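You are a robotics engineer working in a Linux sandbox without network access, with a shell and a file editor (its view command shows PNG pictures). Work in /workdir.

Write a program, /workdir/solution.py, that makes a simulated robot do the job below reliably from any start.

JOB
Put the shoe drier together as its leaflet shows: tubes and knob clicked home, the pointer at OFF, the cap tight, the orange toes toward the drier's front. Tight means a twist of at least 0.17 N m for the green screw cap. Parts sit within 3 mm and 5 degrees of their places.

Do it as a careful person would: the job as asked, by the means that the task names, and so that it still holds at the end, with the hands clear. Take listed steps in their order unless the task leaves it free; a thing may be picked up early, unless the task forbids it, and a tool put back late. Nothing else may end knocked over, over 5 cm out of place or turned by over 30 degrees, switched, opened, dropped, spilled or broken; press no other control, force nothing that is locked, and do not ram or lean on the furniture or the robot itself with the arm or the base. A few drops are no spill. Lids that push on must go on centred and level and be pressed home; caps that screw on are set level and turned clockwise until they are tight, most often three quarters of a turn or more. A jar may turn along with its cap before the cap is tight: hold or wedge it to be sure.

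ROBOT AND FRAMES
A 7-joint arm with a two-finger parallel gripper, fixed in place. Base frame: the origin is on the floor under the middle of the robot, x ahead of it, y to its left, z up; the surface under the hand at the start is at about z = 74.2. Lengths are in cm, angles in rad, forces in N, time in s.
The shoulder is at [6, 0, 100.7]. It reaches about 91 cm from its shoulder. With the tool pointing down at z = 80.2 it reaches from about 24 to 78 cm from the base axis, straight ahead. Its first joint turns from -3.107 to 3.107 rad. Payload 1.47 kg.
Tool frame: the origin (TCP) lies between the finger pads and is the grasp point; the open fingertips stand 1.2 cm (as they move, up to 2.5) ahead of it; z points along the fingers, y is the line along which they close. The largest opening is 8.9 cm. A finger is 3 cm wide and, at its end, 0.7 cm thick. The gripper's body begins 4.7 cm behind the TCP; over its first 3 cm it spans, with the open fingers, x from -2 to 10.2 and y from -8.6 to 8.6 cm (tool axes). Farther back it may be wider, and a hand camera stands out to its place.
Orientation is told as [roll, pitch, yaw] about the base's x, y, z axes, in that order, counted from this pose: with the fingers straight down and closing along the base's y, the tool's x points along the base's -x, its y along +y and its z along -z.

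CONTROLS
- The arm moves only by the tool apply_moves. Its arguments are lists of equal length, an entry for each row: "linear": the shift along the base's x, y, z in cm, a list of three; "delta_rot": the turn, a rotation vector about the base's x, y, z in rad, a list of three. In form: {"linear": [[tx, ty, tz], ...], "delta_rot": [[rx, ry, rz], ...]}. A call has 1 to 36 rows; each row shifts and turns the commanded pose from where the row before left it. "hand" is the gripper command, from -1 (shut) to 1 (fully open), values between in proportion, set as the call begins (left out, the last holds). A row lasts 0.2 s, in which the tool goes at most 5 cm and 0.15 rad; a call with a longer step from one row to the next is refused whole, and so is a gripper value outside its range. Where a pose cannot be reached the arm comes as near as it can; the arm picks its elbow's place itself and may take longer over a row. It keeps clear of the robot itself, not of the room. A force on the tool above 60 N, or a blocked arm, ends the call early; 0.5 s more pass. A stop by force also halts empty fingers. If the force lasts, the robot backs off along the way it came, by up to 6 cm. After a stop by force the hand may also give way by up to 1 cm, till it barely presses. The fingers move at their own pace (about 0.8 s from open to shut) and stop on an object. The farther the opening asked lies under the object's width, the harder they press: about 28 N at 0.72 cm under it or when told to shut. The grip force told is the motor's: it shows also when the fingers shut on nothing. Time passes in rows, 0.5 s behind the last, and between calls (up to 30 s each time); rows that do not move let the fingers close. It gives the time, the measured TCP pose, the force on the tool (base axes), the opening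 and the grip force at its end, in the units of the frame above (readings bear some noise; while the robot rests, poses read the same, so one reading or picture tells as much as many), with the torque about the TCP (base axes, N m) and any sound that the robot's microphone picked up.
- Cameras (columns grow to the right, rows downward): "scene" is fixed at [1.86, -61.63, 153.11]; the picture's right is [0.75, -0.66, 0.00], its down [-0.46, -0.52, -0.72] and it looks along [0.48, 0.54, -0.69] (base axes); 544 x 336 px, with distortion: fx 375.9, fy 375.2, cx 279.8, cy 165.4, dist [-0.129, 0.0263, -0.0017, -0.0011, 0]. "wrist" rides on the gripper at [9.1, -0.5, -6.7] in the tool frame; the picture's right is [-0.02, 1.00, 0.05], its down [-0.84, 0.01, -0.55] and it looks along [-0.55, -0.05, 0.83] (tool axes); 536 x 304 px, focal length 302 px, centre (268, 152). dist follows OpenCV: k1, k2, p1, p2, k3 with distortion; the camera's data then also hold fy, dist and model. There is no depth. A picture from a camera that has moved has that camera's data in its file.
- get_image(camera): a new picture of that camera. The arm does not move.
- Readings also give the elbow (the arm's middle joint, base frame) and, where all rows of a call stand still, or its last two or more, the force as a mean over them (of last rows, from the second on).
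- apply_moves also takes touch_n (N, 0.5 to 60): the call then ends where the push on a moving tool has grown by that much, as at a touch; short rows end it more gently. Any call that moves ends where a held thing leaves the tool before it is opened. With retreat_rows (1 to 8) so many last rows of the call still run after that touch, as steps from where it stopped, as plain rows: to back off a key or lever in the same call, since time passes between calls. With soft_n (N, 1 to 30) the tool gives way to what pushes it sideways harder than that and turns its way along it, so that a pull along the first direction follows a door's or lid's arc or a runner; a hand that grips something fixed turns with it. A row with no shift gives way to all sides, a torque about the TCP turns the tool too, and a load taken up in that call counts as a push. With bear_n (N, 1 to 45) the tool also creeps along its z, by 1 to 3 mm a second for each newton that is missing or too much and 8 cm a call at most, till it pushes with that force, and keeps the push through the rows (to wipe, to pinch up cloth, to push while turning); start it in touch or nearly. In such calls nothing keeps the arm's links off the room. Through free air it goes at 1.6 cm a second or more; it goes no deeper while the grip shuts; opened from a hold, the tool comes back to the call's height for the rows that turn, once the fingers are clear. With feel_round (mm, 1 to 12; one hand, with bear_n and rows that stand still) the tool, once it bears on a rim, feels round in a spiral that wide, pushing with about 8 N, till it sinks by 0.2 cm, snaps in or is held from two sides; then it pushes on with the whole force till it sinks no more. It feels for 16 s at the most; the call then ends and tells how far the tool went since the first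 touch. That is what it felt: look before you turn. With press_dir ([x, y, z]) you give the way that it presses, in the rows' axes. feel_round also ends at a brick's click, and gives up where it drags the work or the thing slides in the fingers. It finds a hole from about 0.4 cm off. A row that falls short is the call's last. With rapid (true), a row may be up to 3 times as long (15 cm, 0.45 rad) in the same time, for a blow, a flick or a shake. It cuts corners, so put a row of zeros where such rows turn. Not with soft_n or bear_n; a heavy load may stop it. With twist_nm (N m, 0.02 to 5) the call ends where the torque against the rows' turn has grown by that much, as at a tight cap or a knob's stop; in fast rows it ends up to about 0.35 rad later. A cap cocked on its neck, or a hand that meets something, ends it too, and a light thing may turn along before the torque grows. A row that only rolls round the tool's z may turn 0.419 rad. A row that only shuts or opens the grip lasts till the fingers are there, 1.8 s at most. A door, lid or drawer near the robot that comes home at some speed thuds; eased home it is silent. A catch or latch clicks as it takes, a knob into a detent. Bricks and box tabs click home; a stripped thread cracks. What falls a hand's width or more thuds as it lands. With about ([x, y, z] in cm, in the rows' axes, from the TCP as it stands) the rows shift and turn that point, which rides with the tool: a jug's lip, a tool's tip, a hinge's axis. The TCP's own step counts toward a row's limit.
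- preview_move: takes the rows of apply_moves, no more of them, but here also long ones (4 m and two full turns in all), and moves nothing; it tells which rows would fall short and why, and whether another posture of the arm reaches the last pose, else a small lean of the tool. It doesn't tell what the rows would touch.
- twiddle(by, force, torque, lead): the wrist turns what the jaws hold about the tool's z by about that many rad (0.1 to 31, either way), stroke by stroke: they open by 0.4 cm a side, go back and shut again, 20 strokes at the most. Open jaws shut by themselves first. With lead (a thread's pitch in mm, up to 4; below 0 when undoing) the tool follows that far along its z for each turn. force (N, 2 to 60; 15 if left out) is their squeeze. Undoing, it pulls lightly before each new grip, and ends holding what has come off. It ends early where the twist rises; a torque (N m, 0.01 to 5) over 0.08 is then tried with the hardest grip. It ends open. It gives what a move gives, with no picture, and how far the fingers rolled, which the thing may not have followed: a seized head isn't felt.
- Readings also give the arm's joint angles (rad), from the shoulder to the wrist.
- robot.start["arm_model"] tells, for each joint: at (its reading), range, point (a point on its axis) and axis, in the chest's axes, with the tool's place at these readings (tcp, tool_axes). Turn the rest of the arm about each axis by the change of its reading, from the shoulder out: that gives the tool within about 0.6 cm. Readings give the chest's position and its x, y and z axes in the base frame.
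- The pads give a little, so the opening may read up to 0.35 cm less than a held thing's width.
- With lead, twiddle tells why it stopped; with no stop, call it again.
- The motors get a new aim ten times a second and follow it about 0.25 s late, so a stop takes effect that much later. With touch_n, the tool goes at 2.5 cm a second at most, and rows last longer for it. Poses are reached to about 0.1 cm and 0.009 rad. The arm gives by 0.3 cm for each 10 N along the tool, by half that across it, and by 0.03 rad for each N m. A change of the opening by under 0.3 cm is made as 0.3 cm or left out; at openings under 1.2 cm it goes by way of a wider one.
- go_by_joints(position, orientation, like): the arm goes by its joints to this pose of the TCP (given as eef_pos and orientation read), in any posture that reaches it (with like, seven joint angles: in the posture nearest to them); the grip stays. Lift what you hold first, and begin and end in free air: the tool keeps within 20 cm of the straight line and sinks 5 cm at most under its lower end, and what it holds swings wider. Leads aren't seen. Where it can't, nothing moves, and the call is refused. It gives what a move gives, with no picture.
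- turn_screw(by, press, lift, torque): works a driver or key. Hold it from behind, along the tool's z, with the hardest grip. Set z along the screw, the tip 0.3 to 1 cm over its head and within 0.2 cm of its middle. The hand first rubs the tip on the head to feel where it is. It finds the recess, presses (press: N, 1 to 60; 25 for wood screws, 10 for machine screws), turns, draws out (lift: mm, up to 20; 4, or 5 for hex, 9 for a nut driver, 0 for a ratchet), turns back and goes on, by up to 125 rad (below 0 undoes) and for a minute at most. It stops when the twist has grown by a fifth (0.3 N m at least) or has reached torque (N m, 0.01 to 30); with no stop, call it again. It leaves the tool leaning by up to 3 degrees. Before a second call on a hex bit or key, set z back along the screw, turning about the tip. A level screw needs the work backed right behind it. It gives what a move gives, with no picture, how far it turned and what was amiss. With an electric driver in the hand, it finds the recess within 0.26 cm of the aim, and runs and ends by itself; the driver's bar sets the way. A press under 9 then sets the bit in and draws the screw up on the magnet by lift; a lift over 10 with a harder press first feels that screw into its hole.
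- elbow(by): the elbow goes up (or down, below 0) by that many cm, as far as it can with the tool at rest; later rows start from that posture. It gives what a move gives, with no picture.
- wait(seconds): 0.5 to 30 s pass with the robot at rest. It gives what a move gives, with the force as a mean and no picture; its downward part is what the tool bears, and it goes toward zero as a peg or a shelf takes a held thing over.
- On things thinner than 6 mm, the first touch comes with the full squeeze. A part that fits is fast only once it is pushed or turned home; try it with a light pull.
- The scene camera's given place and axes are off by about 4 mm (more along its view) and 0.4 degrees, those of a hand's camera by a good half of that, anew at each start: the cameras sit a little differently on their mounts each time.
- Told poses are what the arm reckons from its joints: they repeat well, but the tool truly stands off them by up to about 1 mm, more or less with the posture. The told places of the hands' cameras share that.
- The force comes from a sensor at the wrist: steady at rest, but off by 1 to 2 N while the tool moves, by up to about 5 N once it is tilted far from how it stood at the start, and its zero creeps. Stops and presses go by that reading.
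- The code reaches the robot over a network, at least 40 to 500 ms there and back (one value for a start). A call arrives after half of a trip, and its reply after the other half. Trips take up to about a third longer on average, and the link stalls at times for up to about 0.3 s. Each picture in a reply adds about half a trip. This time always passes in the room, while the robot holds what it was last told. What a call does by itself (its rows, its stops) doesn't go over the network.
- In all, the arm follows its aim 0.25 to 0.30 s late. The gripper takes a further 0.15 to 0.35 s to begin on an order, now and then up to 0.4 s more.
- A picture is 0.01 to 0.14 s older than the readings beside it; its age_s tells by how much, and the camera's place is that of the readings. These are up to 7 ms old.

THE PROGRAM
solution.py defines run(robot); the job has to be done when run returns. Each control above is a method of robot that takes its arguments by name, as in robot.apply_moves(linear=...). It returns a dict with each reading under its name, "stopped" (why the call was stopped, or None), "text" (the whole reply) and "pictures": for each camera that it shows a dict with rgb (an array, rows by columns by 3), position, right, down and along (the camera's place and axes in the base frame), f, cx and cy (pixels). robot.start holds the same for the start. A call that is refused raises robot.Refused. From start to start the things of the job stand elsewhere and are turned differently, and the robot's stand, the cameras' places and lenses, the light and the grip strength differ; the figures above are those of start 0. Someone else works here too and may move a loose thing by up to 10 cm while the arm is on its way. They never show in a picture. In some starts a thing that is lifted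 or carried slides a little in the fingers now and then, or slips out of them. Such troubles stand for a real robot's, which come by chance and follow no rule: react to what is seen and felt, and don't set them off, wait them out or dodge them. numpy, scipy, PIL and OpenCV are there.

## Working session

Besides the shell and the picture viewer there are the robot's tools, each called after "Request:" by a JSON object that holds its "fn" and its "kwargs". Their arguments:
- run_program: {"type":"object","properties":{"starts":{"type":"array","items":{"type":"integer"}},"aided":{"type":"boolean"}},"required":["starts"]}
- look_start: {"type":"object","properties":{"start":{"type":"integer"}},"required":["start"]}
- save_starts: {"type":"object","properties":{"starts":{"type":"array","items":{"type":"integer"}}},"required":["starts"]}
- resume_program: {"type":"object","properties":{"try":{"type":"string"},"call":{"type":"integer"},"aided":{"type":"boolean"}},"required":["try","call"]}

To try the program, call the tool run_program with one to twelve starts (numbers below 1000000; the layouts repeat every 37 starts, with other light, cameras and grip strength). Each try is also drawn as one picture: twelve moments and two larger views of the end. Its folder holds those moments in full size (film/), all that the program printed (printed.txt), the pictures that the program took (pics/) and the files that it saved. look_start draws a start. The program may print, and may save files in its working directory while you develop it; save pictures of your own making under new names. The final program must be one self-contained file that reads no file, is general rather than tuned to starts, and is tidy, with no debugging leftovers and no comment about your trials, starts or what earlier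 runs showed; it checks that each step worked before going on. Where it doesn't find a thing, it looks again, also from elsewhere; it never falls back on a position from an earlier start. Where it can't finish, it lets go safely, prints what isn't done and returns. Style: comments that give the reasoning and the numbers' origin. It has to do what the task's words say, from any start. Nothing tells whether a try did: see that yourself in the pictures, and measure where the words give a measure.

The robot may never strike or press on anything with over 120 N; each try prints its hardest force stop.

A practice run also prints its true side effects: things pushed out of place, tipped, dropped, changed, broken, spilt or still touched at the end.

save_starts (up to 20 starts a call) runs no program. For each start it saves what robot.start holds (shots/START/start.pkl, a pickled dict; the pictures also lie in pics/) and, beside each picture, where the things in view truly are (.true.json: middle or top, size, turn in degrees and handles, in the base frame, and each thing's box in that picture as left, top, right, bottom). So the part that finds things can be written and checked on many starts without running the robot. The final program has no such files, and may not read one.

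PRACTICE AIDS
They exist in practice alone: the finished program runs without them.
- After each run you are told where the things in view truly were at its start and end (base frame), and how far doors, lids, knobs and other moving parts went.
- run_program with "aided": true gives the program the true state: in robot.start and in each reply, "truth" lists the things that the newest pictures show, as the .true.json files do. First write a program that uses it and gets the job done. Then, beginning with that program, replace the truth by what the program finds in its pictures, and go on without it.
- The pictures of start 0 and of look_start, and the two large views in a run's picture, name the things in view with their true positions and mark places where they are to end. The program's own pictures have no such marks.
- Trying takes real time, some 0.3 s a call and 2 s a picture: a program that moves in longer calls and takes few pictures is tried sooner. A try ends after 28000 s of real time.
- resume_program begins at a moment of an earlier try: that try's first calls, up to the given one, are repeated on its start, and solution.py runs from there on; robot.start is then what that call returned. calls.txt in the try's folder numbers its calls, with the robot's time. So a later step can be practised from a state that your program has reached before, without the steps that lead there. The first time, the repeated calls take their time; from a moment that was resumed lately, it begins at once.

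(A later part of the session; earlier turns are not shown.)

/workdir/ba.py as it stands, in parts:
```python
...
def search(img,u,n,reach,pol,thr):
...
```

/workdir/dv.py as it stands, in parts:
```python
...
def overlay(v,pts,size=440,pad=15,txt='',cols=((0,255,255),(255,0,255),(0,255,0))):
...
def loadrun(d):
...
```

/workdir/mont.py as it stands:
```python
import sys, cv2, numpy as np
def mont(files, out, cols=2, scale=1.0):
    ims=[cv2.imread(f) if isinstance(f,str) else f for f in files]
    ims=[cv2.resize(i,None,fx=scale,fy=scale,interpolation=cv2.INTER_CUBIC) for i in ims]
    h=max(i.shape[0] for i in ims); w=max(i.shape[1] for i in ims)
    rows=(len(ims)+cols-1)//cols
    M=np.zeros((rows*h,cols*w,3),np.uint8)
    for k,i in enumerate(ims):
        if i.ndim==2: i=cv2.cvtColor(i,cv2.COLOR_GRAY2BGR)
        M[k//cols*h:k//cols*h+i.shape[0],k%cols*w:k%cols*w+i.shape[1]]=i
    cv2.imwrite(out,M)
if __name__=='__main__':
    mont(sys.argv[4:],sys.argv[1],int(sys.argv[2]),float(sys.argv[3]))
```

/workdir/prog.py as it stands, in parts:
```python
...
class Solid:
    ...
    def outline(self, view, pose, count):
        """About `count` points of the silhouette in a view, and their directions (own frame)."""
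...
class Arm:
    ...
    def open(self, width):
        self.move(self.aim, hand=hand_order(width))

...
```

Request:
{"fn": "run_program", "kwargs": {"starts": [2,13,21,24], "aided": true}}

```text
start 2: the program ran to its end; ended at 1345 s after 1141 calls; force stops 0; side effects: dry foot0 was dropped, not set down; picture: runs/009_start2/film.png
truly, at the start (base frame, cm): shoe drier base middle [43.3, 39.4, 78.3], turned -82.0 degrees; orange shoe nozzle middle [13.5, 68.2, 79.0], turned 39.0 degrees; blue glove nozzle middle [32.7, 26.1, 78.7], turned 104.0 degrees; orange shoe nozzle middle [23.6, 31.7, 79.0], turned -26.0 degrees; blue glove nozzle middle [39.6, 0.3, 78.7], turned -70.0 degrees; air filter middle [48.0, 11.8, 78.6], turned 142.0 degrees; cedar scent block middle [7.7, 44.2, 76.7], turned 57.0 degrees; long air tube middle [30.9, 56.2, 82.4], turned -56.0 degrees; short air tube middle [25.6, 64.1, 80.0], turned -56.0 degrees; long air tube middle [65.8, 19.4, 82.4], turned -35.0 degrees; short air tube middle [58.2, 25.2, 80.0], turned -38.0 degrees; green screw cap middle [14.9, 45.2, 78.2], turned 5.0 degrees; black timer knob middle [54.6, 7.2, 77.7], turned -59.0 degrees; packing insert middle [56.7, 15.3, 75.9], turned -38.0 degrees
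truly, at the end (base frame, cm): shoe drier base middle [43.2, 39.4, 78.3], turned -82.0 degrees; orange shoe nozzle middle [59.2, 29.5, 78.7], turned -101.0 degrees; blue glove nozzle middle [41.6, 30.4, 89.2], turned 98.0 degrees; orange shoe nozzle middle [64.0, 32.8, 76.8], turned 163.0 degrees; blue glove nozzle middle [43.2, 56.1, 76.0], turned 143.0 degrees; air filter middle [46.5, 39.8, 81.6], turned 97.0 degrees; long air tube middle [55.2, 49.3, 76.2], turned 11.0 degrees; short air tube middle [34.2, 51.3, 77.9], turned 103.0 degrees; long air tube middle [44.3, 34.9, 83.7], turned -176.0 degrees; short air tube middle [41.6, 30.3, 82.7], turned 98.0 degrees; green screw cap middle [39.8, 41.7, 82.4], turned -66.0 degrees; black timer knob middle [41.6, 38.2, 82.1], turned -87.0 degrees; packing insert middle [56.7, 15.3, 75.9], turned -38.0 degrees; shoe drier leaflet middle [64.4, 61.3, 88.2], turned -54.0 degrees; packing insert middle [21.0, 55.2, 75.9], turned -56.0 degrees
truly, parts that move: card box left lid wing turns from 90 (shut) to 0 (open) degrees: 0 at the start, 0 to 0 on the way, 0 at the end; card box lid turns from 90 (shut) to 0 (open) degrees: 0 at the start, 0 to 0 on the way, 0 at the end; card box left back ear turns from 90 (shut) to 0 (open) degrees: 0 at the start, 0 to 0 on the way, 0 at the end; card box lid flap turns from 90 (shut) to 0 (open) degrees: 0 at the start, 0 to 0 on the way, 0 at the end
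filter no way in
knob the knob's pointer is not to be seen
cap the cap is not seen in the fingers
short tube no way in
long tube no way in
long tube the long tube is not seen in the fingers

start 13: the program ran to its end; ended at 1582 s after 1434 calls; force stops 0; side effects: none; picture: runs/009_start13/film.png
truly, at the start (base frame, cm): shoe drier base middle [39.8, 42.1, 78.4], turned -26.0 degrees; orange shoe nozzle middle [24.0, 73.2, 79.1], turned 36.0 degrees; blue glove nozzle middle [6.1, 37.0, 78.8], turned -87.0 degrees; orange shoe nozzle middle [51.1, 18.3, 79.9], turned -22.0 degrees; blue glove nozzle middle [73.7, 31.9, 78.8], turned -90.0 degrees; air filter middle [48.1, 10.8, 78.6], turned 158.0 degrees; cedar scent block middle [16.4, 33.9, 76.5], turned 130.0 degrees; long air tube middle [64.6, 23.9, 82.8], turned -23.0 degrees; short air tube middle [23.7, 59.1, 80.2], turned 142.0 degrees; long air tube middle [55.0, 27.8, 82.8], turned 158.0 degrees; short air tube middle [15.5, 65.5, 80.2], turned -37.0 degrees; green screw cap middle [12.4, 41.9, 78.2], turned 152.0 degrees; black timer knob middle [56.9, 5.5, 77.7], turned 145.0 degrees; packing insert middle [56.2, 17.0, 75.7], turned -22.0 degrees; air freshener can middle [30.5, 22.6, 85.4], turned -48.0 degrees
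truly, at the end (base frame, cm): shoe drier base middle [39.7, 42.0, 78.4], turned -25.0 degrees; orange shoe nozzle middle [58.2, 48.6, 76.1], turned -134.0 degrees; blue glove nozzle middle [21.1, 29.6, 75.8], turned -16.0 degrees; orange shoe nozzle middle [35.6, 47.1, 95.7], turned -25.0 degrees; blue glove nozzle middle [42.2, 39.5, 83.0], turned -71.0 degrees; air filter middle [41.5, 45.7, 79.9], turned 155.0 degrees; long air tube middle [46.7, 43.3, 85.7], turned -25.0 degrees; short air tube middle [47.0, 35.1, 83.1], turned -25.0 degrees; long air tube middle [36.2, 48.2, 85.7], turned 155.0 degrees; short air tube middle [19.2, 47.7, 78.5], turned -174.0 degrees; green screw cap middle [35.6, 40.3, 82.4], turned -18.0 degrees; black timer knob middle [38.6, 36.1, 82.5], turned -46.0 degrees; air freshener can middle [30.5, 22.6, 85.4], turned -48.0 degrees; shoe drier leaflet middle [55.5, 67.7, 87.9], turned -33.0 degrees; packing insert middle [56.2, 17.0, 75.7], turned -22.0 degrees
truly, parts that move: card box left lid wing turns from 90 (shut) to 0 (open) degrees: 0 at the start, 0 to 0 on the way, 0 at the end; card box left back ear turns from 90 (shut) to 0 (open) degrees: 0 at the start, 0 to 0 on the way, 0 at the end; card box lid flap turns from 90 (shut) to 0 (open) degrees: 0 at the start, 0 to 0 on the way, 0 at the end; card box lid turns from 90 (shut) to 0 (open) degrees: 0 at the start, 0 to 0 on the way, 0 at the end
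knob the knob's pointer is not to be seen
short tube no way in
blue nozzle no way in
orange nozzle no way in

start 21: the program ran to its end; ended at 1220 s after 867 calls; force stops 0; side effects: the hand isn't clear of dry foot0; picture: runs/009_start21/film.png
truly, at the start (base frame, cm): shoe drier base middle [53.9, 2.8, 76.7], turned -12.0 degrees; orange shoe nozzle middle [58.1, 47.9, 77.4], turned 53.0 degrees; blue glove nozzle middle [34.2, 1.0, 77.2], turned 101.0 degrees; orange shoe nozzle middle [44.4, 33.1, 78.2], turned -66.0 degrees; blue glove nozzle middle [49.6, 24.4, 78.0], turned -68.0 degrees; air filter middle [37.2, 29.9, 77.0], turned 114.0 degrees; cedar scent block middle [70.7, 30.6, 75.0], turned 84.0 degrees; long air tube middle [59.2, -18.3, 81.0], turned 101.0 degrees; short air tube middle [53.6, 37.2, 78.5], turned -67.0 degrees; long air tube middle [61.1, -28.2, 81.0], turned 101.0 degrees; short air tube middle [57.6, 28.0, 78.5], turned 114.0 degrees; green screw cap middle [41.4, -31.0, 76.6], turned -77.0 degrees; black timer knob middle [42.6, 21.4, 76.1], turned -5.0 degrees; packing insert middle [47.1, 28.8, 74.1], turned -66.0 degrees
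truly, at the end (base frame, cm): shoe drier base middle [53.4, 2.8, 76.7], turned -13.0 degrees; orange shoe nozzle middle [59.6, 4.3, 93.6], turned -13.0 degrees; blue glove nozzle middle [61.8, -2.2, 88.3], turned -13.0 degrees; orange shoe nozzle middle [53.9, 28.4, 77.1], turned 176.0 degrees; blue glove nozzle middle [43.7, 2.0, 88.3], turned -13.0 degrees; air filter middle [54.3, 6.7, 78.3], turned -12.0 degrees; cedar scent block middle [70.6, 25.5, 75.0], turned 84.0 degrees; long air tube middle [59.9, 5.5, 83.8], turned 167.0 degrees; short air tube middle [43.7, 1.9, 81.3], turned -13.0 degrees; long air tube middle [48.8, 8.0, 83.8], turned 167.0 degrees; short air tube middle [61.8, -2.2, 81.3], turned -13.0 degrees; green screw cap middle [49.9, 0.3, 80.6], turned -139.0 degrees; black timer knob middle [56.7, 2.3, 80.8], turned -20.0 degrees; shoe drier leaflet middle [86.1, 3.0, 86.4], turned -88.0 degrees; packing insert middle [47.1, 28.8, 74.1], turned -66.0 degrees; packing insert middle [51.0, -25.0, 74.1], turned -79.0 degrees
truly, parts that move: card box lid flap turns from 90 (shut) to 0 (open) degrees: 0 at the start, 0 to 0 on the way, 0 at the end; card box left lid wing turns from 90 (shut) to 0 (open) degrees: 0 at the start, 0 to 0 on the way, 0 at the end; card box left back ear turns from 90 (shut) to 0 (open) degrees: 0 at the start, 0 to 0 on the way, 0 at the end
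cedar the cedar is no longer where it was seen
knob the knob's pointer is not to be seen
orange nozzle the held thing left the tool; the commanded pose is now the measured one

start 24: the program ran to its end; ended at 1359 s after 1022 calls; force stops 0; side effects: none; picture: runs/009_start24/film.png
truly, at the start (base frame, cm): shoe drier base middle [39.9, 43.0, 78.1], turned -24.0 degrees; orange shoe nozzle middle [18.0, 34.9, 78.8], turned -166.0 degrees; blue glove nozzle middle [17.5, 58.0, 79.4], turned 156.0 degrees; orange shoe nozzle middle [69.1, 40.4, 78.8], turned -118.0 degrees; blue glove nozzle middle [77.6, 47.6, 78.6], turned -66.0 degrees; air filter middle [46.6, 15.9, 78.4], turned -39.0 degrees; cedar scent block middle [10.1, 39.1, 76.3], turned 167.0 degrees; long air tube middle [11.5, 70.6, 82.5], turned 156.0 degrees; short air tube middle [21.1, 66.4, 79.9], turned 156.0 degrees; long air tube middle [66.3, 23.8, 82.5], turned -39.0 degrees; short air tube middle [58.2, 30.3, 79.9], turned -39.0 degrees; green screw cap middle [12.3, 47.1, 77.9], turned -146.0 degrees; black timer knob middle [52.4, 8.4, 77.4], turned -29.0 degrees; packing insert middle [56.2, 19.5, 75.4], turned -39.0 degrees; packing insert middle [12.5, 59.7, 75.4], turned -24.0 degrees
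truly, at the end (base frame, cm): shoe drier base middle [39.9, 43.0, 78.1], turned -24.0 degrees; orange shoe nozzle middle [35.7, 48.1, 95.6], turned -24.0 degrees; blue glove nozzle middle [29.8, 44.1, 90.1], turned 156.0 degrees; orange shoe nozzle middle [46.4, 43.2, 95.6], turned -24.0 degrees; blue glove nozzle middle [47.3, 36.2, 90.1], turned -24.0 degrees; air filter middle [41.6, 46.8, 79.7], turned -24.0 degrees; cedar scent block middle [35.7, 41.2, 81.1], turned 65.0 degrees; long air tube middle [46.9, 44.4, 85.5], turned -24.0 degrees; short air tube middle [47.3, 36.2, 82.9], turned 156.0 degrees; long air tube middle [36.2, 49.2, 85.5], turned 156.0 degrees; short air tube middle [29.8, 44.1, 82.9], turned -24.0 degrees; black timer knob middle [42.6, 39.4, 82.2], turned -26.0 degrees; packing insert middle [56.2, 19.5, 75.4], turned -39.0 degrees; shoe drier leaflet middle [55.0, 73.5, 87.6], turned -20.0 degrees
truly, parts that move: card box lid flap turns from 90 (shut) to 0 (open) degrees: 0 at the start, 0 to 0 on the way, 0 at the end; card box left lid wing turns from 90 (shut) to 0 (open) degrees: 0 at the start, 0 to 0 on the way, 0 at the end; card box left back ear turns from 90 (shut) to 0 (open) degrees: 0 at the start, 0 to 0 on the way, 0 at the end; card box right lid wing turns from 90 (shut) to 0 (open) degrees: 0 at the start, 0 to 0 on the way, 0 at the end; card box lid turns from 90 (shut) to 0 (open) degrees: 0 at the start, 0 to 0 on the way, 0 at the end
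knob the knob's pointer is not to be seen
```

```bash
cd /workdir && cat > pk.py <<'E'
import re,sys,numpy as np
for d in sys.argv[1:]:
    print('==',d); line=''
    for l in open(f'runs/{d}/trace.txt'):
        if l.startswith('# PECK'):
            a,b,c=[np.array(x.split(),float) for x in re.findall(r'\[([^]]*)\]',l)]
            ok=c[2]<(-0.2 if 'cap' in l else -0.4)
            if line.count(')')<16: line+=' %s(%d,%d%s)'%('+' if ok else '-',round(b[0]*100),round(b[1]*100), '' if ok or abs(c[2])<0.08 else ' z%d'%round(c[2]*100))
        elif l.split()[1] in('PLAN','touch','held','TROUBLE','down','pointer'):
            if line: print('   ',line); line=''
            print(re.sub(r'\] \[[^]]*\]$',']',l.strip()) if 'held' in l else l.strip())
E
python pk.py 009_start24 009_start21 009_start13 009_start2
```

```text
== 009_start24
# PLAN cedar 0.110 0.000 0.000
# touch 0.003
# held 0.980 242 [-0.048  0.024 -0.002] [-0.002 -0.039 -0.   ]
     +(4,-2) +(2,4) +(12,-2) +(24,-8) +(18,0) -(-6,2 z-13) -(-1,10) -(5,-17 z-24) -(4,-1 z-19) -(-5,3) -(6,0 z-23) -(-2,-11 z-20) -(-4,6) -(-12,-15) -(-4,1 z-16) -(3,-11 z-18)
# down [ 0.084 -0.012 -2.287] -2.353
# PLAN filter 1.373 0.000 0.000
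# touch -0.019
# held 0.745 82 [-0.098  0.016 -0.002] [-0.    -0.013  0.   ]
     -(-2,2 z-20) +(-12,1) +(-3,-1) +(4,7) +(3,-7) -(19,3 z-10) -(-19,-1 z-9) +(-10,3) -(-10,21 z-10) -(-18,-7 z-9) +(-6,4)
# down [-0.037  0.043 -4.179] -4.182
# PLAN knob 2.117 0.000 0.000
# TROUBLE the knob's pointer is not to be seen
# PLAN cap 0.138 0.000 0.000
# touch 1.439
# held 0.562 176 [-0.859 -0.033 -0.014] [ 0.    -0.086  0.   ]
     -(8,10 z14) -(-6,-5 z15) -(-2,-4 z12) -(5,4 z16) -(-2,10 z14) -(-5,-7) +(-19,9) -(-4,2) -(-9,11) -(-1,16 z13) -(-1,0 z13) -(-17,2) -(-19,14) -(-5,12 z14) -(-11,-3) -(-10,8 z8)
# down [-0.19   0.077 -1.316] -0.836
# PLAN short tube 0.189 0.000 0.000
# touch -0.027
# held 0.891 82 [ 0.13   0.051 -0.001] [-0.003  0.025  0.   ]
     +(3,-5) -(5,-9 z-12) -(-6,-3) -(9,7 z-21) -(-2,-16 z-40) -(4,-9 z-27) -(-9,4) -(13,4 z-14) -(-6,-11 z-27) -(2,4) -(-3,-8 z-31) -(-6,18) +(2,-2)
# down [ 0.126 -0.021 -2.339] -2.509
# PLAN short tube 0.687 0.000 0.000
# touch -0.043
# held 0.963 79 [-0.169 -0.02  -0.002] [-0.001 -0.019 -0.   ]
     -(3,-2 z-15) -(-1,-3 z-19) -(2,6 z-20) -(5,-10) -(0,-1 z-21) -(-15,-4 z-17) +(-7,23)
# down [-0.072  0.047 -2.36 ] -2.509
# PLAN long tube 0.285 0.000 0.000
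# touch -0.004
# held 0.862 106 [ 0.117  0.008 -0.003] [-0.005  0.022  0.   ]
     -(4,0) -(-5,-4) -(9,-1 z-25) -(-4,-3) -(-2,7) -(-8,-16) -(-2,4) -(5,-13 z-22) +(10,5) +(17,4) +(20,3) +(21,3) +(31,1) +(12,9) -(-13,5) -(13,24 z-18)
# down [ 0.149  0.076 -2.377] -2.509
# PLAN long tube 1.360 1.047 15.000
# touch -0.026
# held 0.910 71 [-0.032 -0.017 -0.021] [ 0.    -0.007  0.   ]
     +(4,3)
# down [-0.029 -0.038 -2.355] -2.509
# PLAN blue nozzle 0.291 0.000 0.000
# touch 0.016
# held 0.872 136 [ 0.107  0.008 -0.004] [-0.001  0.021  0.001]
     +(6,-2) +(5,2) +(9,0) +(19,3) +(20,0) +(4,4) -(-6,6 z-20) -(-3,10 z-16) +(4,-1) -(-1,-11 z-19) +(4,-6)
# down [ 0.047 -0.002 -1.626] -1.673
# PLAN blue nozzle 6.490 6.118 37.500
# touch 0.014
# held 0.995 203 [-0.041 -0.014 -0.003] [ 0.001  0.001 -0.001]
     -(5,-1 z-21) -(-6,3 z-13) -(10,0 z-16) -(4,-4 z-19) -(-3,11) +(-14,-9)
# down [ 0.    -0.097 -1.704] -1.673
# PLAN orange nozzle 0.653 0.000 0.000
# touch 0.006
# held 1.000 142 [-0.079  0.018  0.044] [ 0.001 -0.048 -0.001]
     +(7,-2) -(10,-12 z-15) +(-5,-6) -(-11,-1 z-32) -(0,0 z-20) +(-7,-6) +(-7,-20) +(-1,-12) -(2,-27 z-14) -(4,-2 z-17) +(-5,-7)
# down [-0.008 -0.072 -1.643] -1.673
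# PLAN orange nozzle 1.896 1.571 22.500
# touch 0.049
# held 0.950 114 [-0.002  0.054 -0.013] [-0.001 -0.01   0.   ]
     +(-4,-8)
# down [ 0.024 -0.039 -1.644] -1.673
== 009_start21
# PLAN cedar 0.225 0.000 0.000
# TROUBLE the cedar is no longer where it was seen
# PLAN filter 1.444 0.000 0.000
# touch 0.318
# held 1.000 118 [ 0.072 -0.009 -0.003] [-0.     0.014 -0.   ]
     -(1,6) -(-6,-10) +(14,8) -(17,7 z-16) -(3,2 z-15) -(9,15) +(13,-13) -(-4,-18 z-10) +(7,-2)
# down [ 0.108 -0.015 -4.018] -4.013
# PLAN knob 2.353 0.000 0.000
# TROUBLE the knob's pointer is not to be seen
# PLAN cap 0.167 0.000 0.000
# touch 0.033
# held 0.933 238 [ 0.037 -0.017 -0.012] [-0.001 -0.039 -0.   ]
     +(2,-4) +(6,-7) -(16,4) -(-10,-1) -(5,13) +(1,-1) -(5,-16 z-14) +(0,-10)
# down [ 0.044 -0.03  -0.342] -0.803
# PLAN short tube 0.447 0.000 0.000
# touch -0.009
# held 0.989 88 [-0.251  0.042 -0.004] [-0.001 -0.035 -0.   ]
     -(-1,0 z-11) -(-1,0 z-30) -(9,10 z-14) -(-4,-9 z-28) -(4,12 z-8) +(-10,-3) +(0,-8) -(-3,-5 z-27) -(-10,-5 z-18) -(-12,-15 z-13) -(-15,-12 z-9) -(-2,-8 z-32) -(-19,1 z-13) -(2,-3 z-20) -(-6,-22) +(-10,-1)
# down [-0.116  0.087 -2.26 ] -2.408
# PLAN short tube 1.511 0.524 7.500
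# touch 0.312
# held 0.960 72 [-0.153 -0.058 -0.02 ] [ 0.001 -0.022 -0.   ]
     -(-1,2 z-19) -(-10,-7 z-12) -(10,3 z-10) -(2,-10) -(-1,-4 z-15) +(-18,1)
# down [-0.109 -0.011 -1.309] -2.408
# PLAN long tube 0.171 0.000 0.000
# touch 0.484
# held 0.589 86 [-0.131 -0.26   0.   ] [-0.002  0.001 -0.   ]
     -(-7,0) -(-11,-2 z-10) -(10,-4) -(-10,-2) -(1,-8) -(-2,-9 z-10) -(-6,-5) -(1,-4) -(16,-6) -(-16,-2 z-13) -(21,-9) +(-24,-3) -(-2,-2) +(-22,-3) -(-37,-4 z-10) -(-11,-11 z-17)
# down [-0.262 -0.124 -2.259] -2.408
# PLAN long tube 0.136 0.000 0.000
# touch -0.012
# held 0.932 123 [ 0.246 -0.085 -0.004] [ 0.004  0.029 -0.   ]
     -(7,-1 z-16) -(-18,6) -(2,8 z-9) -(8,-5 z-13) -(-7,15) -(-22,-11) -(-3,7) -(15,-20 z-21) -(1,6 z-14) -(-27,-7) +(11,-4)
# down [ 0.184 -0.057 -2.248] -2.408
# PLAN blue nozzle 0.319 0.000 0.000
# touch 0.076
# held 0.861 136 [ 0.327 -0.022 -0.006] [-0.012  0.042  0.001]
     -(0,6) -(-6,-8) -(5,-2) -(7,-3) -(5,7) -(-6,-8) -(-11,5) -(6,-14) -(0,8) -(-13,2) -(19,5) -(-16,-3 z9) -(-13,3 z9) +(15,-5) +(28,-8) +(28,-8)
# down [ 0.135 -0.088 -1.491] -1.605
# PLAN blue nozzle 0.337 0.000 0.000
# touch 0.399
# held 0.935 157 [ 0.007 -0.001  0.   ] [ 0.    -0.001  0.001]
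     +(3,6)
# down [ 0.011  0.051 -1.62 ] -1.605
# PLAN orange nozzle 0.161 0.000 0.000
# TROUBLE the held thing left the tool; the commanded pose is now the measured one
# PLAN orange nozzle 0.157 0.000 0.000
# touch 0.143
# held 0.792 205 [ 0.04  -0.042 -0.002] [-0.001  0.003  0.001]
     +(9,-8) -(-5,-6 z-20) -(-9,-2 z-25) +(3,4) -(2,11 z-15) -(-3,-11 z-15) +(2,5)
# down [ 0.021 -0.018 -1.608] -1.605
== 009_start13
# PLAN cedar 0.151 0.000 0.000
# touch 0.027
# held 0.996 231 [-0.057 -0.005 -0.003] [-0.001 -0.052 -0.   ]
     +(-3,0) +(4,-4) -(15,0 z-18) -(-16,2 z-9) +(-4,0) +(2,5) -(0,12 z-10) +(1,-10) +(-4,-6) -(-6,-13) +(6,-6)
# down [ 0.012  0.002 -2.235] -2.336
# PLAN filter 1.386 0.000 0.000
# touch 0.554
# held 0.893 108 [ 0.002 -0.079 -0.001] [ 0.002 -0.004 -0.   ]
     +(4,0) +(-2,0) -(17,4 z-10) +(0,0) +(-3,5) -(-23,0) +(3,8) +(2,9) -(-5,11) +(-1,10) -(10,-19 z-9) +(4,-6)
# down [ 0.007 -0.006 -4.149] -4.153
# PLAN knob 2.412 0.000 0.000
# TROUBLE the knob's pointer is not to be seen
# PLAN cap 0.172 0.000 0.000
# touch 0.074
# held 0.937 239 [-0.02   0.041 -0.014] [-0.001 -0.035 -0.   ]
     +(3,-6) -(8,6) +(-1,-7) +(-12,5) +(-18,3) -(-34,-5) -(-3,4) -(5,1) +(0,-4)
# down [-0.026 -0.012 -0.367] -0.831
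# PLAN short tube 0.276 0.000 0.000
# touch -0.030
# held 0.733 66 [ 0.449  0.141 -0.007] [-0.002  0.051  0.   ]
     -(-9,5 z-9) -(-14,5) -(6,1 z-9) -(-4,-4) -(1,10) -(-13,-7) -(-11,7 z-9) -(0,-9) -(5,9 z-9) -(-18,-1) -(6,-1) -(-11,-6 z-9) -(-3,8 z-9) -(14,-10 z-9) -(16,4) -(-26,0 z-9)
# TROUBLE no way in
# PLAN short tube 1.191 0.000 0.000
# touch 0.389
# held 0.875 77 [0.132 0.01  0.001] [ 0.     0.023 -0.   ]
     -(-4,0) -(-12,7) -(11,0 z-14) -(0,-16 z-8) -(-1,10) -(-6,-9) -(-6,15) -(-1,-7 z-11) -(13,19 z-12) -(-13,1) -(18,0 z-18) -(-11,-13) -(-13,11) -(14,-10 z-15) -(15,9 z-16) -(-27,0)
# down [ 0.264  0.021 -2.351] -2.492
# PLAN long tube 0.121 0.000 0.000
# touch 0.140
# held 0.974 112 [-0.108 -0.089 -0.001] [-0.001 -0.012 -0.   ]
     +(-6,-1) +(-4,-6) +(0,-2) -(19,6) +(1,0) +(-6,2) +(-25,-8) +(-20,1) +(-14,16) +(4,9) -(5,13 z-24) +(8,-7) -(1,-13 z-17) +(3,-2)
# down [-0.033 -0.013 -2.369] -2.492
# PLAN long tube 0.113 0.000 0.000
# touch -0.010
# held 1.000 112 [-0.133 -0.02  -0.002] [-0.002 -0.014 -0.   ]
     +(8,2)
# down [ 0.011 -0.006 -2.339] -2.492
# PLAN blue nozzle 0.289 0.000 0.000
# touch -0.546
# held 0.907 98 [ 0.403 -0.045 -0.002] [ 0.002  0.042 -0.   ]
     +(-2,0) +(7,1) +(10,-4) +(21,-4) +(17,1) +(-5,0) +(-4,0) +(-29,-2) +(-18,3) +(-8,6) +(-3,-4) +(-1,14) +(1,16) +(4,-5) +(4,-11) +(0,-23)
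# down [ 0.08  -0.005 -2.839] -1.661
# PLAN blue nozzle 1.669 1.571 22.500
# touch 0.003
# held 0.833 75 [-0.535 -0.099 -0.205] [-0.001 -0.09  -0.002]
     -(-6,-3 z10) -(-1,3 z12) -(8,2 z14) -(1,-6 z13) -(3,6 z12) -(-2,-6 z10) -(-10,4 z11) -(10,-6 z13) -(11,0 z12) -(-14,7 z11) -(16,0 z12) -(-15,-5 z9) -(-15,4 z10) -(16,-10 z11) -(11,3 z14) -(-28,3 z9)
# TROUBLE no way in
# PLAN orange nozzle 0.209 0.000 0.000
# touch -0.469
# held 0.885 108 [-0.317  0.037  0.06 ] [-0.002 -0.076 -0.   ]
     -(4,3 z-22) -(1,10 z-13) -(18,6) +(2,0) -(5,-11 z-14) +(-6,-7) +(-3,-6) -(-23,-5 z-22) -(10,-5 z-15) +(-5,-16) -(12,-20 z-11) -(-1,-6 z-16) -(-7,-1 z-18) -(15,-11) +(-4,-19)
# down [-0.032 -0.099 -1.619] -1.661
# PLAN orange nozzle 3.432 1.571 22.500
# touch 0.017
# held 0.689 73 [-0.504  0.004 -0.158] [-0.    -0.095 -0.   ]
     -(3,2) -(-15,-4) -(8,2) -(-13,-9) -(-4,15) -(-8,-12) -(-6,8) -(10,3) -(14,1) -(-24,4) -(10,4) -(-20,-7) -(-22,3) -(13,-12) -(12,16) -(-28,1 z-8)
# TROUBLE no way in
== 009_start2
# PLAN cedar 0.343 0.000 0.000
# touch 0.045
# held 0.939 215 [-0.066 -0.115  0.001] [ 0.001 -0.042  0.   ]
     +(-6,-2) +(1,-3) -(11,3 z-19) +(-2,-2) -(-11,-6 z-13) +(1,7) +(2,8) -(-3,19) +(0,-11) -(2,-18 z-9) +(6,-4)
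# down [-0.001 -0.002 -2.068] -2.128
# PLAN filter 1.596 0.000 0.000
# touch -0.018
# held 0.506 45 [-1.077 -0.079 -0.036] [ 0.001 -0.092 -0.   ]
     -(4,-5 z-19) -(4,-2 z-22) -(8,-3 z-19) -(-6,-14) -(-4,17 z10) -(-15,-20) -(-9,12) -(4,-9) -(9,9 z-21) -(-21,-7) -(10,12 z-20) -(-17,-17) -(-18,10 z-23) -(15,-10) -(11,9 z-19) -(-27,1 z-22)
# TROUBLE no way in
# PLAN knob 2.575 0.000 0.000
# TROUBLE the knob's pointer is not to be seen
# PLAN cap 0.318 0.000 0.000
# touch 1.408
# held 0.394 125 [-0.929  0.089 -0.021] [ 0.    -0.085  0.   ]
# TROUBLE the cap is not seen in the fingers
# PLAN short tube 0.222 0.000 0.000
# touch -0.022
# held 0.667 60 [ 0.425 -0.145 -0.006] [ 0.001  0.052 -0.   ]
     -(4,-10 z-9) -(-3,-7 z-9) -(9,-2 z-10) -(3,-9 z-10) -(5,13) -(-15,2 z-9) -(-12,-4 z-9) -(11,-5 z-9) -(5,4 z-11) -(-16,-1 z-11) -(18,1 z-9) -(-9,-8 z-11) -(-15,6) -(16,-1 z-11) -(16,6) -(-26,-3 z-10)
# TROUBLE no way in
# PLAN short tube 1.227 0.000 0.000
# touch 0.027
# held 0.825 66 [-0.155 -0.038 -0.003] [-0.    -0.024 -0.   ]
     -(6,7 z-18) +(-10,1) +(-5,7) -(3,2 z-15) -(-19,-4 z-19) +(-3,3) +(-7,9) -(-9,23 z-9) -(-6,-1 z-11) +(-8,-1)
# down [-0.1   -0.003 -2.119] -2.270
# PLAN long tube 0.064 0.000 0.000
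# touch 0.011
# held 0.608 79 [ 0.642 -0.057 -0.015] [ 0.006  0.057 -0.   ]
     -(10,-10) -(-21,-2) -(0,0) -(-5,-8) -(7,21) -(-10,4) -(-3,18) -(5,-14 z-8) -(16,8) -(-19,3) -(22,2) -(-12,3) -(-11,4) -(19,-12 z-10) -(16,10) -(-29,8)
# TROUBLE no way in
# PLAN long tube 0.245 0.000 0.000
# touch 0.016
# held 0.339 42 [-0.088  0.183 -0.001] [-0.003 -0.009  0.   ]
# TROUBLE the long tube is not seen in the fingers
# PLAN blue nozzle 0.286 0.000 0.000
# touch -0.574
# held 0.723 94 [ 0.452  0.059 -0.006] [-0.     0.058  0.   ]
     +(-1,-2) +(1,4) +(4,6) +(8,-1) +(25,-2) +(-5,-10) +(-15,-6) +(-13,6) +(-26,1) +(-5,2) +(0,13) +(2,18) +(-1,25) +(0,-5) +(-13,-9) +(8,-18)
# down [-0.038 -0.029 -2.571] -1.513
# PLAN blue nozzle 0.284 0.000 0.000
# touch 0.068
# held 0.935 130 [ 0.009  0.014 -0.002] [ 0.004  0.006 -0.003]
     -(-5,0 z-10) -(-9,-2) -(7,1 z-19) -(3,-12 z-9) -(5,11 z-11) -(-7,-14) -(-9,-4) +(2,-10)
# down [ 0.118 -0.074 -1.528] -1.513
# PLAN orange nozzle 0.297 0.000 0.000
# touch -0.501
# held 0.828 111 [ 0.459  0.011 -0.056] [-0.     0.054  0.   ]
     +(3,5) +(-2,5) +(10,1) +(15,-2) +(24,-9) +(-10,1) +(-10,0) +(-13,-4) +(-27,1) +(1,-1) +(-3,8) +(-6,22) +(4,25) +(-3,-2) +(8,-10) +(6,-18)
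# down [ 0.045 -0.046 -2.549] -1.513
# PLAN orange nozzle 0.650 0.000 0.000
# touch -0.531
# held 0.912 146 [ 0.326 -0.025  0.041] [-0.002  0.045  0.001]
     +(2,-4)
# down [-0.013 -0.061 -2.605] -1.513
```

```bash
cd /workdir && cat > t7.py <<'E'
from dv import *
import re
def touches(d):
    R=loadrun(d); T=open(f'runs/{d}/trace.txt').read().split('\n'); out=[]
    for i,l in enumerate(T):
        if l.startswith('# touch'):
            k=int(re.search(r'look\[(\d+)',T[i+1]).group(1)); out.append((R,k,float(l.split()[2])))
    return out
if __name__=='__main__':
  ims=[]
  for d,idx in (('009_start2',(1,3,4,5,6)),('009_start13',(3,4)),('009_start21',(2,4,5,6)),('009_start24',(5,))):
    t=touches(d)
    for j in idx:
        R,k,h=t[j]; r=R[k]; kd=r.held.kind; P=r.v.tool@r.held.pose; Q=r.v.tool@(R[k+1].held or r.held).pose
        f=lambda P:(lambda p:P(p[p[:,2]<4]))(kd.outline(r.v,P,200)[0])
        ims.append(overlay(r.v,[f(P),f(Q)],400,35,d[4:]+' '+kd.name+' %.2f'%h))
  mont(ims,'v/a.png',4)
E
python t7.py
```

```text
(no output)
```

View /workdir/v/a.png

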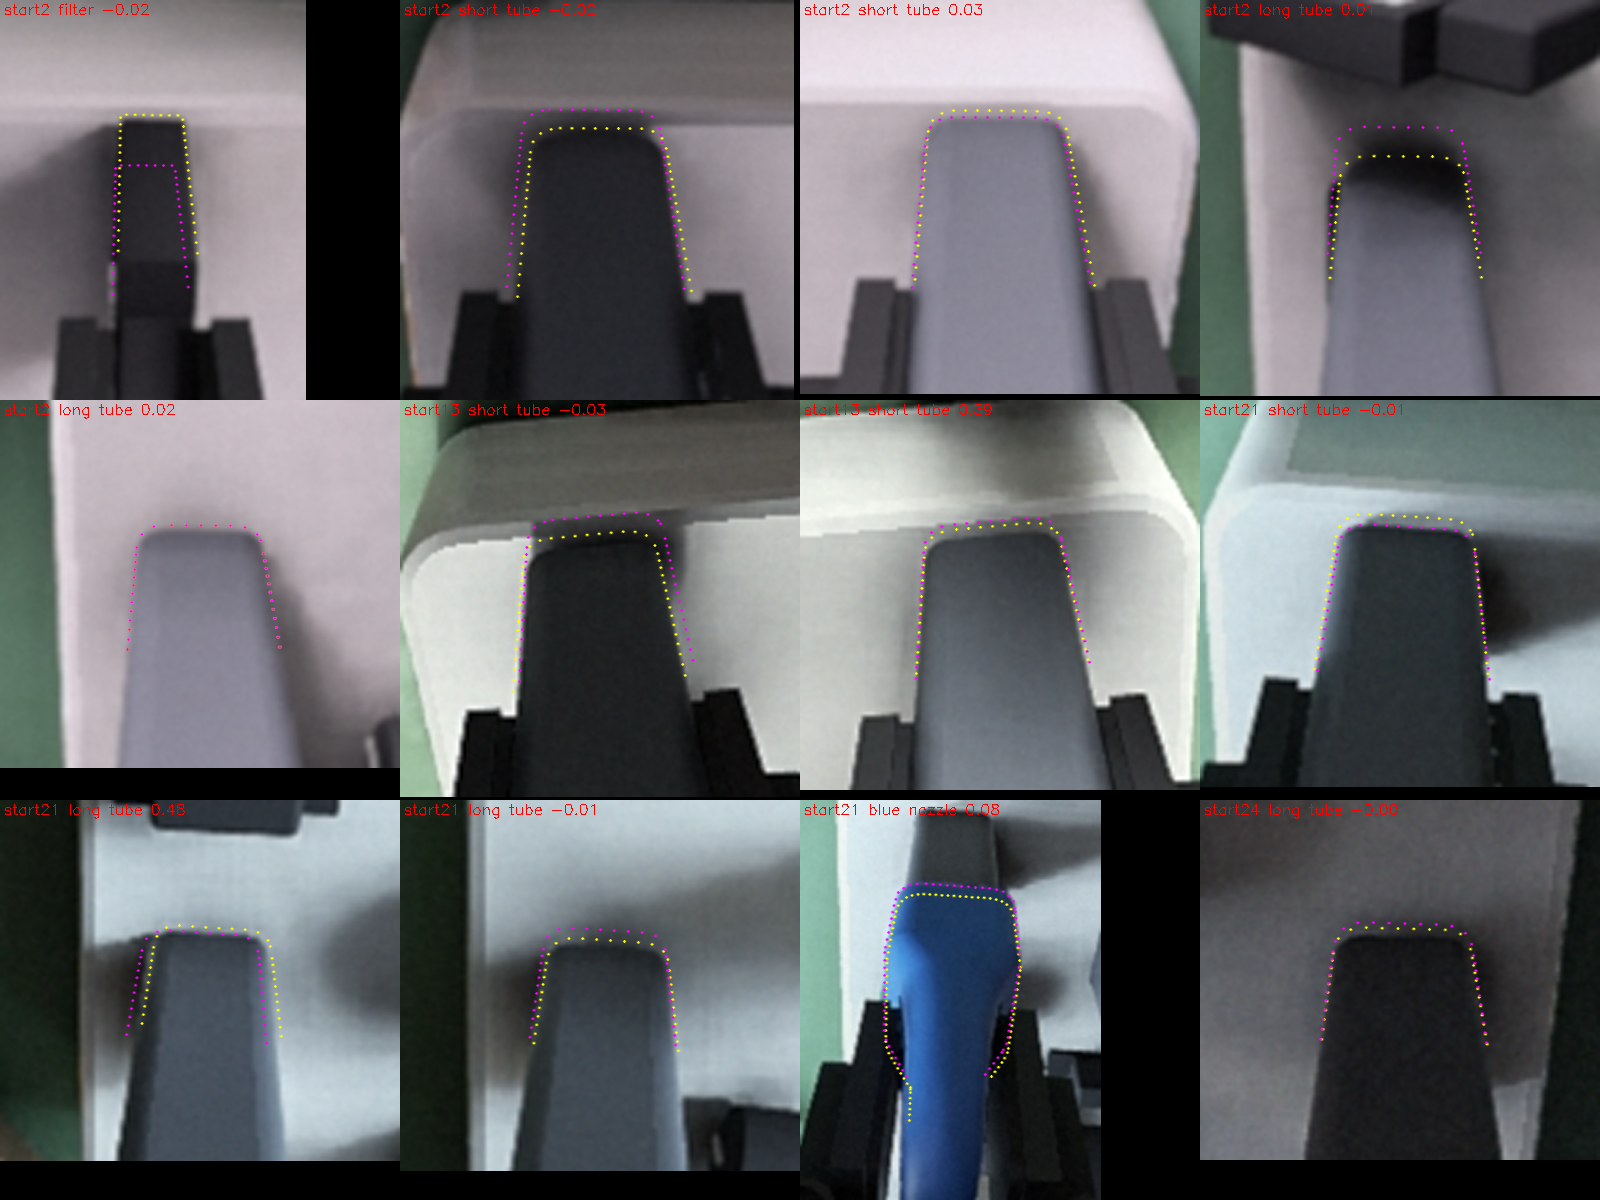

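```bash
cd /workdir && cat > t8.py <<'E'
from t7 import *
ims=[]
for d,j in (('009_start13',9),('009_start21',6)):
    R,k,h=touches(d)[j]
    k0=k
    while R[k0-1].held: k0-=1
    for i in (k0-1,k0,k0+1,k0+2,k):
        r=R[i]; H=R[k0].held; kd=H.kind; P=R[max(i,k0)].v.tool@H.pose
        ims.append(overlay(r.v,[P(kd.outline(r.v,P,150)[0])],400,25,d[4:]+' '+str(i)))
R=loadrun('009_start24')
for r in R:
    if r.held and r.held.kind.name=='knob':
        kd=r.held.kind; P=r.v.tool@r.held.pose; ims.append(overlay(r.v,[P(kd.outline(r.v,P,150)[0])],300,25,str(r.i))); last=r
ims.append(cv2.resize(last.v.raw[...,::-1]*last.v.clear[...,None],None,fx=.6,fy=.6))
mont(ims,'v/a.png',5)
E
python t8.py; grep -E "^# (top|press|PLAN)" runs/009_start24/trace.txt | sed -n 4,40p; grep -hE "snap" runs/009_start*/trace.txt | grep "^#"; awk '/PLAN cap/{f=1} /PLAN short/{f=0} f' runs/009_start21/trace.txt | awk '/# down/{f=1} f' | sed -E 's/ j7=.* ez=[0-9.]*//; s/ F=\[[^]]*\]//' | cut -c1-190
```

```text
# PLAN cap 0.138 0.000 0.000
# PLAN short tube 0.189 0.000 0.000
# top 0.162
# press [-0.4  -0.45  3.43] 0.162 []
# press [-0.59 -1.04  7.76] 0.132 []
# press [-0.9  -1.26 10.59] 0.132 []
# press [-0.72 -1.56 14.5 ] 0.142 []
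# press [-0.74 -1.24 17.38] 0.122 []
# press [-4.29 -6.5  22.36] 0.042 ['snap']
# PLAN short tube 0.687 0.000 0.000
# top 0.162
# press [-0.35 -0.27  3.09] 0.152 []
# press [-0.54 -0.6   6.92] 0.122 []
# press [-0.93 -0.24  9.47] 0.102 []
# press [-3.77 -3.26 14.04] 0.052 ['snap']
# PLAN long tube 0.285 0.000 0.000
# top 0.154
# press [ 0.22 -0.02  4.1 ] 0.144 []
# press [-0.05 -0.45  6.62] 0.174 []
# press [-0.17 -0.38  9.28] 0.174 []
# press [-0.24 -0.2  12.45] 0.114 []
# press [-0.95 -2.87 15.02] 0.034 ['snap']
# PLAN long tube 1.360 1.047 15.000
# top 0.154
# press [-0.03  0.05  3.7 ] 0.144 []
# press [-0.28  0.21  6.31] 0.144 []
# press [-0.69 -0.01  8.86] 0.134 []
# press [-0.84 -0.02 12.31] 0.154 []
# press [-0.53  0.08 14.73] 0.144 []
# press [-2.03 -1.77 17.88] 0.054 ['snap']
# PLAN blue nozzle 0.291 0.000 0.000
# PLAN blue nozzle 6.490 6.118 37.500
# PLAN orange nozzle 0.653 0.000 0.000
# PLAN orange nozzle 1.896 1.571 22.500
# press [-5.81 -4.9  24.32] 0.017 ['snap']
# press [-3.62 -6.43 22.38] 0.006 ['snap']
# press [-4.55 -3.83 23.3 ] 0.006 ['snap']
# press [-4.82 -4.67 19.14] 0.041 ['snap']
# press [-5.12 -0.48 17.53] 0.119 ['snap']
# press [-4.12  0.47 17.07] 0.109 ['snap']
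# press [-4.08 -0.06 18.39] 0.133 ['snap']
# press [-3.96 -0.77 16.16] 0.133 ['snap']
# press [-4.29 -6.5  22.36] 0.042 ['snap']
# press [-3.77 -3.26 14.04] 0.052 ['snap']
# press [-0.95 -2.87 15.02] 0.034 ['snap']
# press [-2.03 -1.77 17.88] 0.054 ['snap']
# down [ 0.044 -0.03  -0.342] -0.803
  188 apply {} t=271.6 p=[49.78, 0.2, 83.01] o=[-0.007, 0.043, -2.321] mF=[-2.23, 0.4, 4.27] T=[-0.07, 0.02, -0.02] w=4.33  
  189 apply {} t=273.0 p=[49.77, 0.2, 83.01] o=[-0.007, 0.046, -2.322] mF=[-3.24, -0.08, 9.5] T=[-0.1, 0.1, -0.01] w=4.33  
  190 apply {} t=274.5 p=[49.78, 0.2, 83.01] o=[-0.007, 0.046, -2.322] mF=[-4.18, -0.07, 11.5] T=[-0.09, 0.11, -0.01] w=4.33  
  191 apply {'twist_nm': 0.12} t=280.6 p=[49.87, 0.48, 82.88] o=[-0.003, 0.047, 1.398] mF=None T=[-0.1, 0.08, -0.01] w=4.33  
# stroke None
  192 apply {'hand': 0.17528089887640452} t=282.9 p=[49.86, 0.48, 82.88] o=[-0.003, 0.047, 1.398] mF=[-0.16, 0.25, 0.05] T=[-0.08, -0.04, -0.01] w=5.23  
  193 apply {} t=288.4 p=[49.89, 0.37, 82.93] o=[-0.007, 0.046, -1.787] mF=None T=[-0.08, 0.01, -0.02] w=5.23  
  194 look[56]
# base True [-0.049  0.017 -0.   ] -0.004
  195 apply {'hand': -1.0} t=291.4 p=[49.88, 0.37, 82.95] o=[-0.007, 0.046, -1.791] mF=[-0.05, 0.55, -0.16] T=[-0.1, 0.0, -0.02] w=4.33  
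  196 apply {} t=292.8 p=[49.88, 0.37, 82.95] o=[-0.007, 0.046, -1.791] mF=[-3.17, 0.66, 6.16] T=[-0.12, 0.07, -0.02] w=4.33  
  197 apply {} t=294.3 p=[49.88, 0.37, 82.95] o=[-0.007, 0.043, -1.791] mF=[-5.12, 0.68, 10.22] T=[-0.07, 0.15, -0.02] w=4.33  
  198 apply {} t=295.8 p=[49.88, 0.37, 82.95] o=[-0.005, 0.045, -1.791] mF=[-3.18, 0.11, 9.52] T=[-0.07, 0.15, -0.01] w=4.33  
  199 apply {'twist_nm': 0.12} t=302.9 p=[49.84, 0.26, 82.78] o=[-0.004, 0.043, 1.389] mF=None T=[-0.08, 0.13, 0.0] w=4.33  
# stroke None
  200 apply {'hand': 0.17528089887640452} t=304.8 p=[49.83, 0.26, 82.78] o=[-0.004, 0.043, 1.389] mF=[0.04, 0.17, 0.01] T=[-0.05, -0.01, -0.01] w=5.23  
  201 apply {} t=310.3 p=[49.76, 0.38, 83.11] o=[-0.005, 0.045, -1.787] mF=None T=[0.0, -0.03, -0.02] w=5.23  
  202 look[57]
# base True [-0.012  0.02  -0.   ] 0.000
  203 apply {'hand': -1.0} t=313.2 p=[49.86, 0.32, 83.17] o=[-0.005, 0.047, -1.791] mF=[1.49, -0.22, 0.84] T=[-0.18, -0.17, -0.01] w=4.33  
  204 apply {} t=314.8 p=[49.86, 0.32, 83.17] o=[-0.005, 0.047, -1.791] mF=[0.11, -0.53, 5.68] T=[-0.11, -0.07, -0.01] w=4.33  
  205 apply {} t=316.2 p=[49.86, 0.32, 83.17] o=[-0.005, 0.047, -1.791] mF=[-2.03, -0.48, 9.92] T=[-0.13, -0.06, -0.02] w=4.33  
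  206 apply {} t=317.7 p=[49.86, 0.32, 83.17] o=[-0.005, 0.047, -1.791] mF=[-3.02, -0.46, 11.96] T=[-0.12, -0.04, -0.03] w=4.33  
  207 apply {'twist_nm': 0.12} t=323.3 p=[49.85, 0.32, 83.06] o=[-0.005, 0.047, 2.342] mF=None T=[-0.05, -0.02, -0.15] w=4.33 stopped in row 22: the torque grew by the amount asked; the comm
# stroke stopped in row 22: the torque grew by the amount asked; the commanded pose is now the measured one
  208 apply {} t=324.8 p=[49.85, 0.32, 83.06] o=[-0.005, 0.047, 2.342] mF=[-1.03, 0.27, 4.73] T=[-0.05, 0.03, -0.13] w=4.33  
  209 apply {} t=326.3 p=[49.85, 0.32, 83.05] o=[-0.005, 0.047, 2.342] mF=[-4.15, 0.16, 10.95] T=[-0.07, 0.16, -0.13] w=4.33  
  210 apply {} t=327.8 p=[49.85, 0.32, 83.05] o=[-0.005, 0.047, 2.342] mF=[-5.21, 0.11, 13.09] T=[-0.06, 0.19, -0.14] w=4.33  
  211 apply {} t=329.3 p=[49.85, 0.32, 83.05] o=[-0.005, 0.047, 2.32] mF=[-5.17, -0.32, 13.17] T=[-0.1, 0.15, 0.11] w=4.33  
  212 apply {} t=330.8 p=[49.85, 0.32, 83.05] o=[-0.005, 0.049, 2.293] mF=[-5.19, -0.26, 13.14] T=[-0.04, 0.17, 0.12] w=4.33  
  213 apply {} t=332.2 p=[49.85, 0.32, 83.05] o=[-0.005, 0.049, 2.262] mF=[-5.43, -0.25, 13.06] T=[-0.08, 0.15, 0.1] w=4.33  
  214 apply {} t=333.7 p=[49.85, 0.32, 83.05] o=[-0.005, 0.049, 2.232] mF=[-5.36, -0.03, 13.07] T=[-0.11, 0.15, 0.11] w=4.33  
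  215 apply {} t=335.2 p=[49.86, 0.31, 83.04] o=[-0.004, 0.051, 2.206] mF=[-5.17, -0.5, 12.77] T=[-0.15, 0.16, 0.28] w=4.33  
  216 apply {} t=336.7 p=[49.87, 0.28, 83.02] o=[-0.005, 0.051, 2.174] mF=[-4.05, -0.82, 12.14] T=[-0.16, 0.23, 0.29] w=4.33  
  217 apply {} t=338.2 p=[49.9, 0.27, 83.01] o=[-0.005, 0.054, 2.15] mF=[-2.94, -1.12, 11.51] T=[-0.16, 0.1, 0.32] w=4.29  
  218 apply {} t=339.7 p=[49.91, 0.24, 82.98] o=[-0.007, 0.049, 2.117] mF=[-3.45, -0.98, 11.69] T=[-0.22, 0.2, 0.27] w=4.29  
  219 apply {} t=341.1 p=[49.91, 0.22, 82.93] o=[-0.005, 0.049, 2.087] mF=[-2.42, -1.23, 9.5] T=[-0.1, 0.02, 0.35] w=4.29  
  220 apply {'hand': 0.16629213483146077} t=343.1 p=[49.9, 0.22, 82.93] o=[-0.005, 0.049, 2.087] mF=[0.01, 0.31, 0.16] T=[-0.06, 0.01, -0.02] w=5.15  
  221 apply {} t=344.8 p=[49.73, 0.4, 85.4] o=[-0.005, 0.049, 2.079] mF=None T=[-0.06, -0.01, -0.02] w=5.15  
  222 apply {'hand': 0.348314606741573} t=346.2 p=[49.72, 0.44, 85.42] o=[-0.005, 0.049, 2.079] mF=[0.11, 0.38, -0.27] T=[-0.05, 0.02, -0.01] w=5.97  
  223 look[58]
# after True [ 0.101 -0.074 -0.   ] -0.001
```

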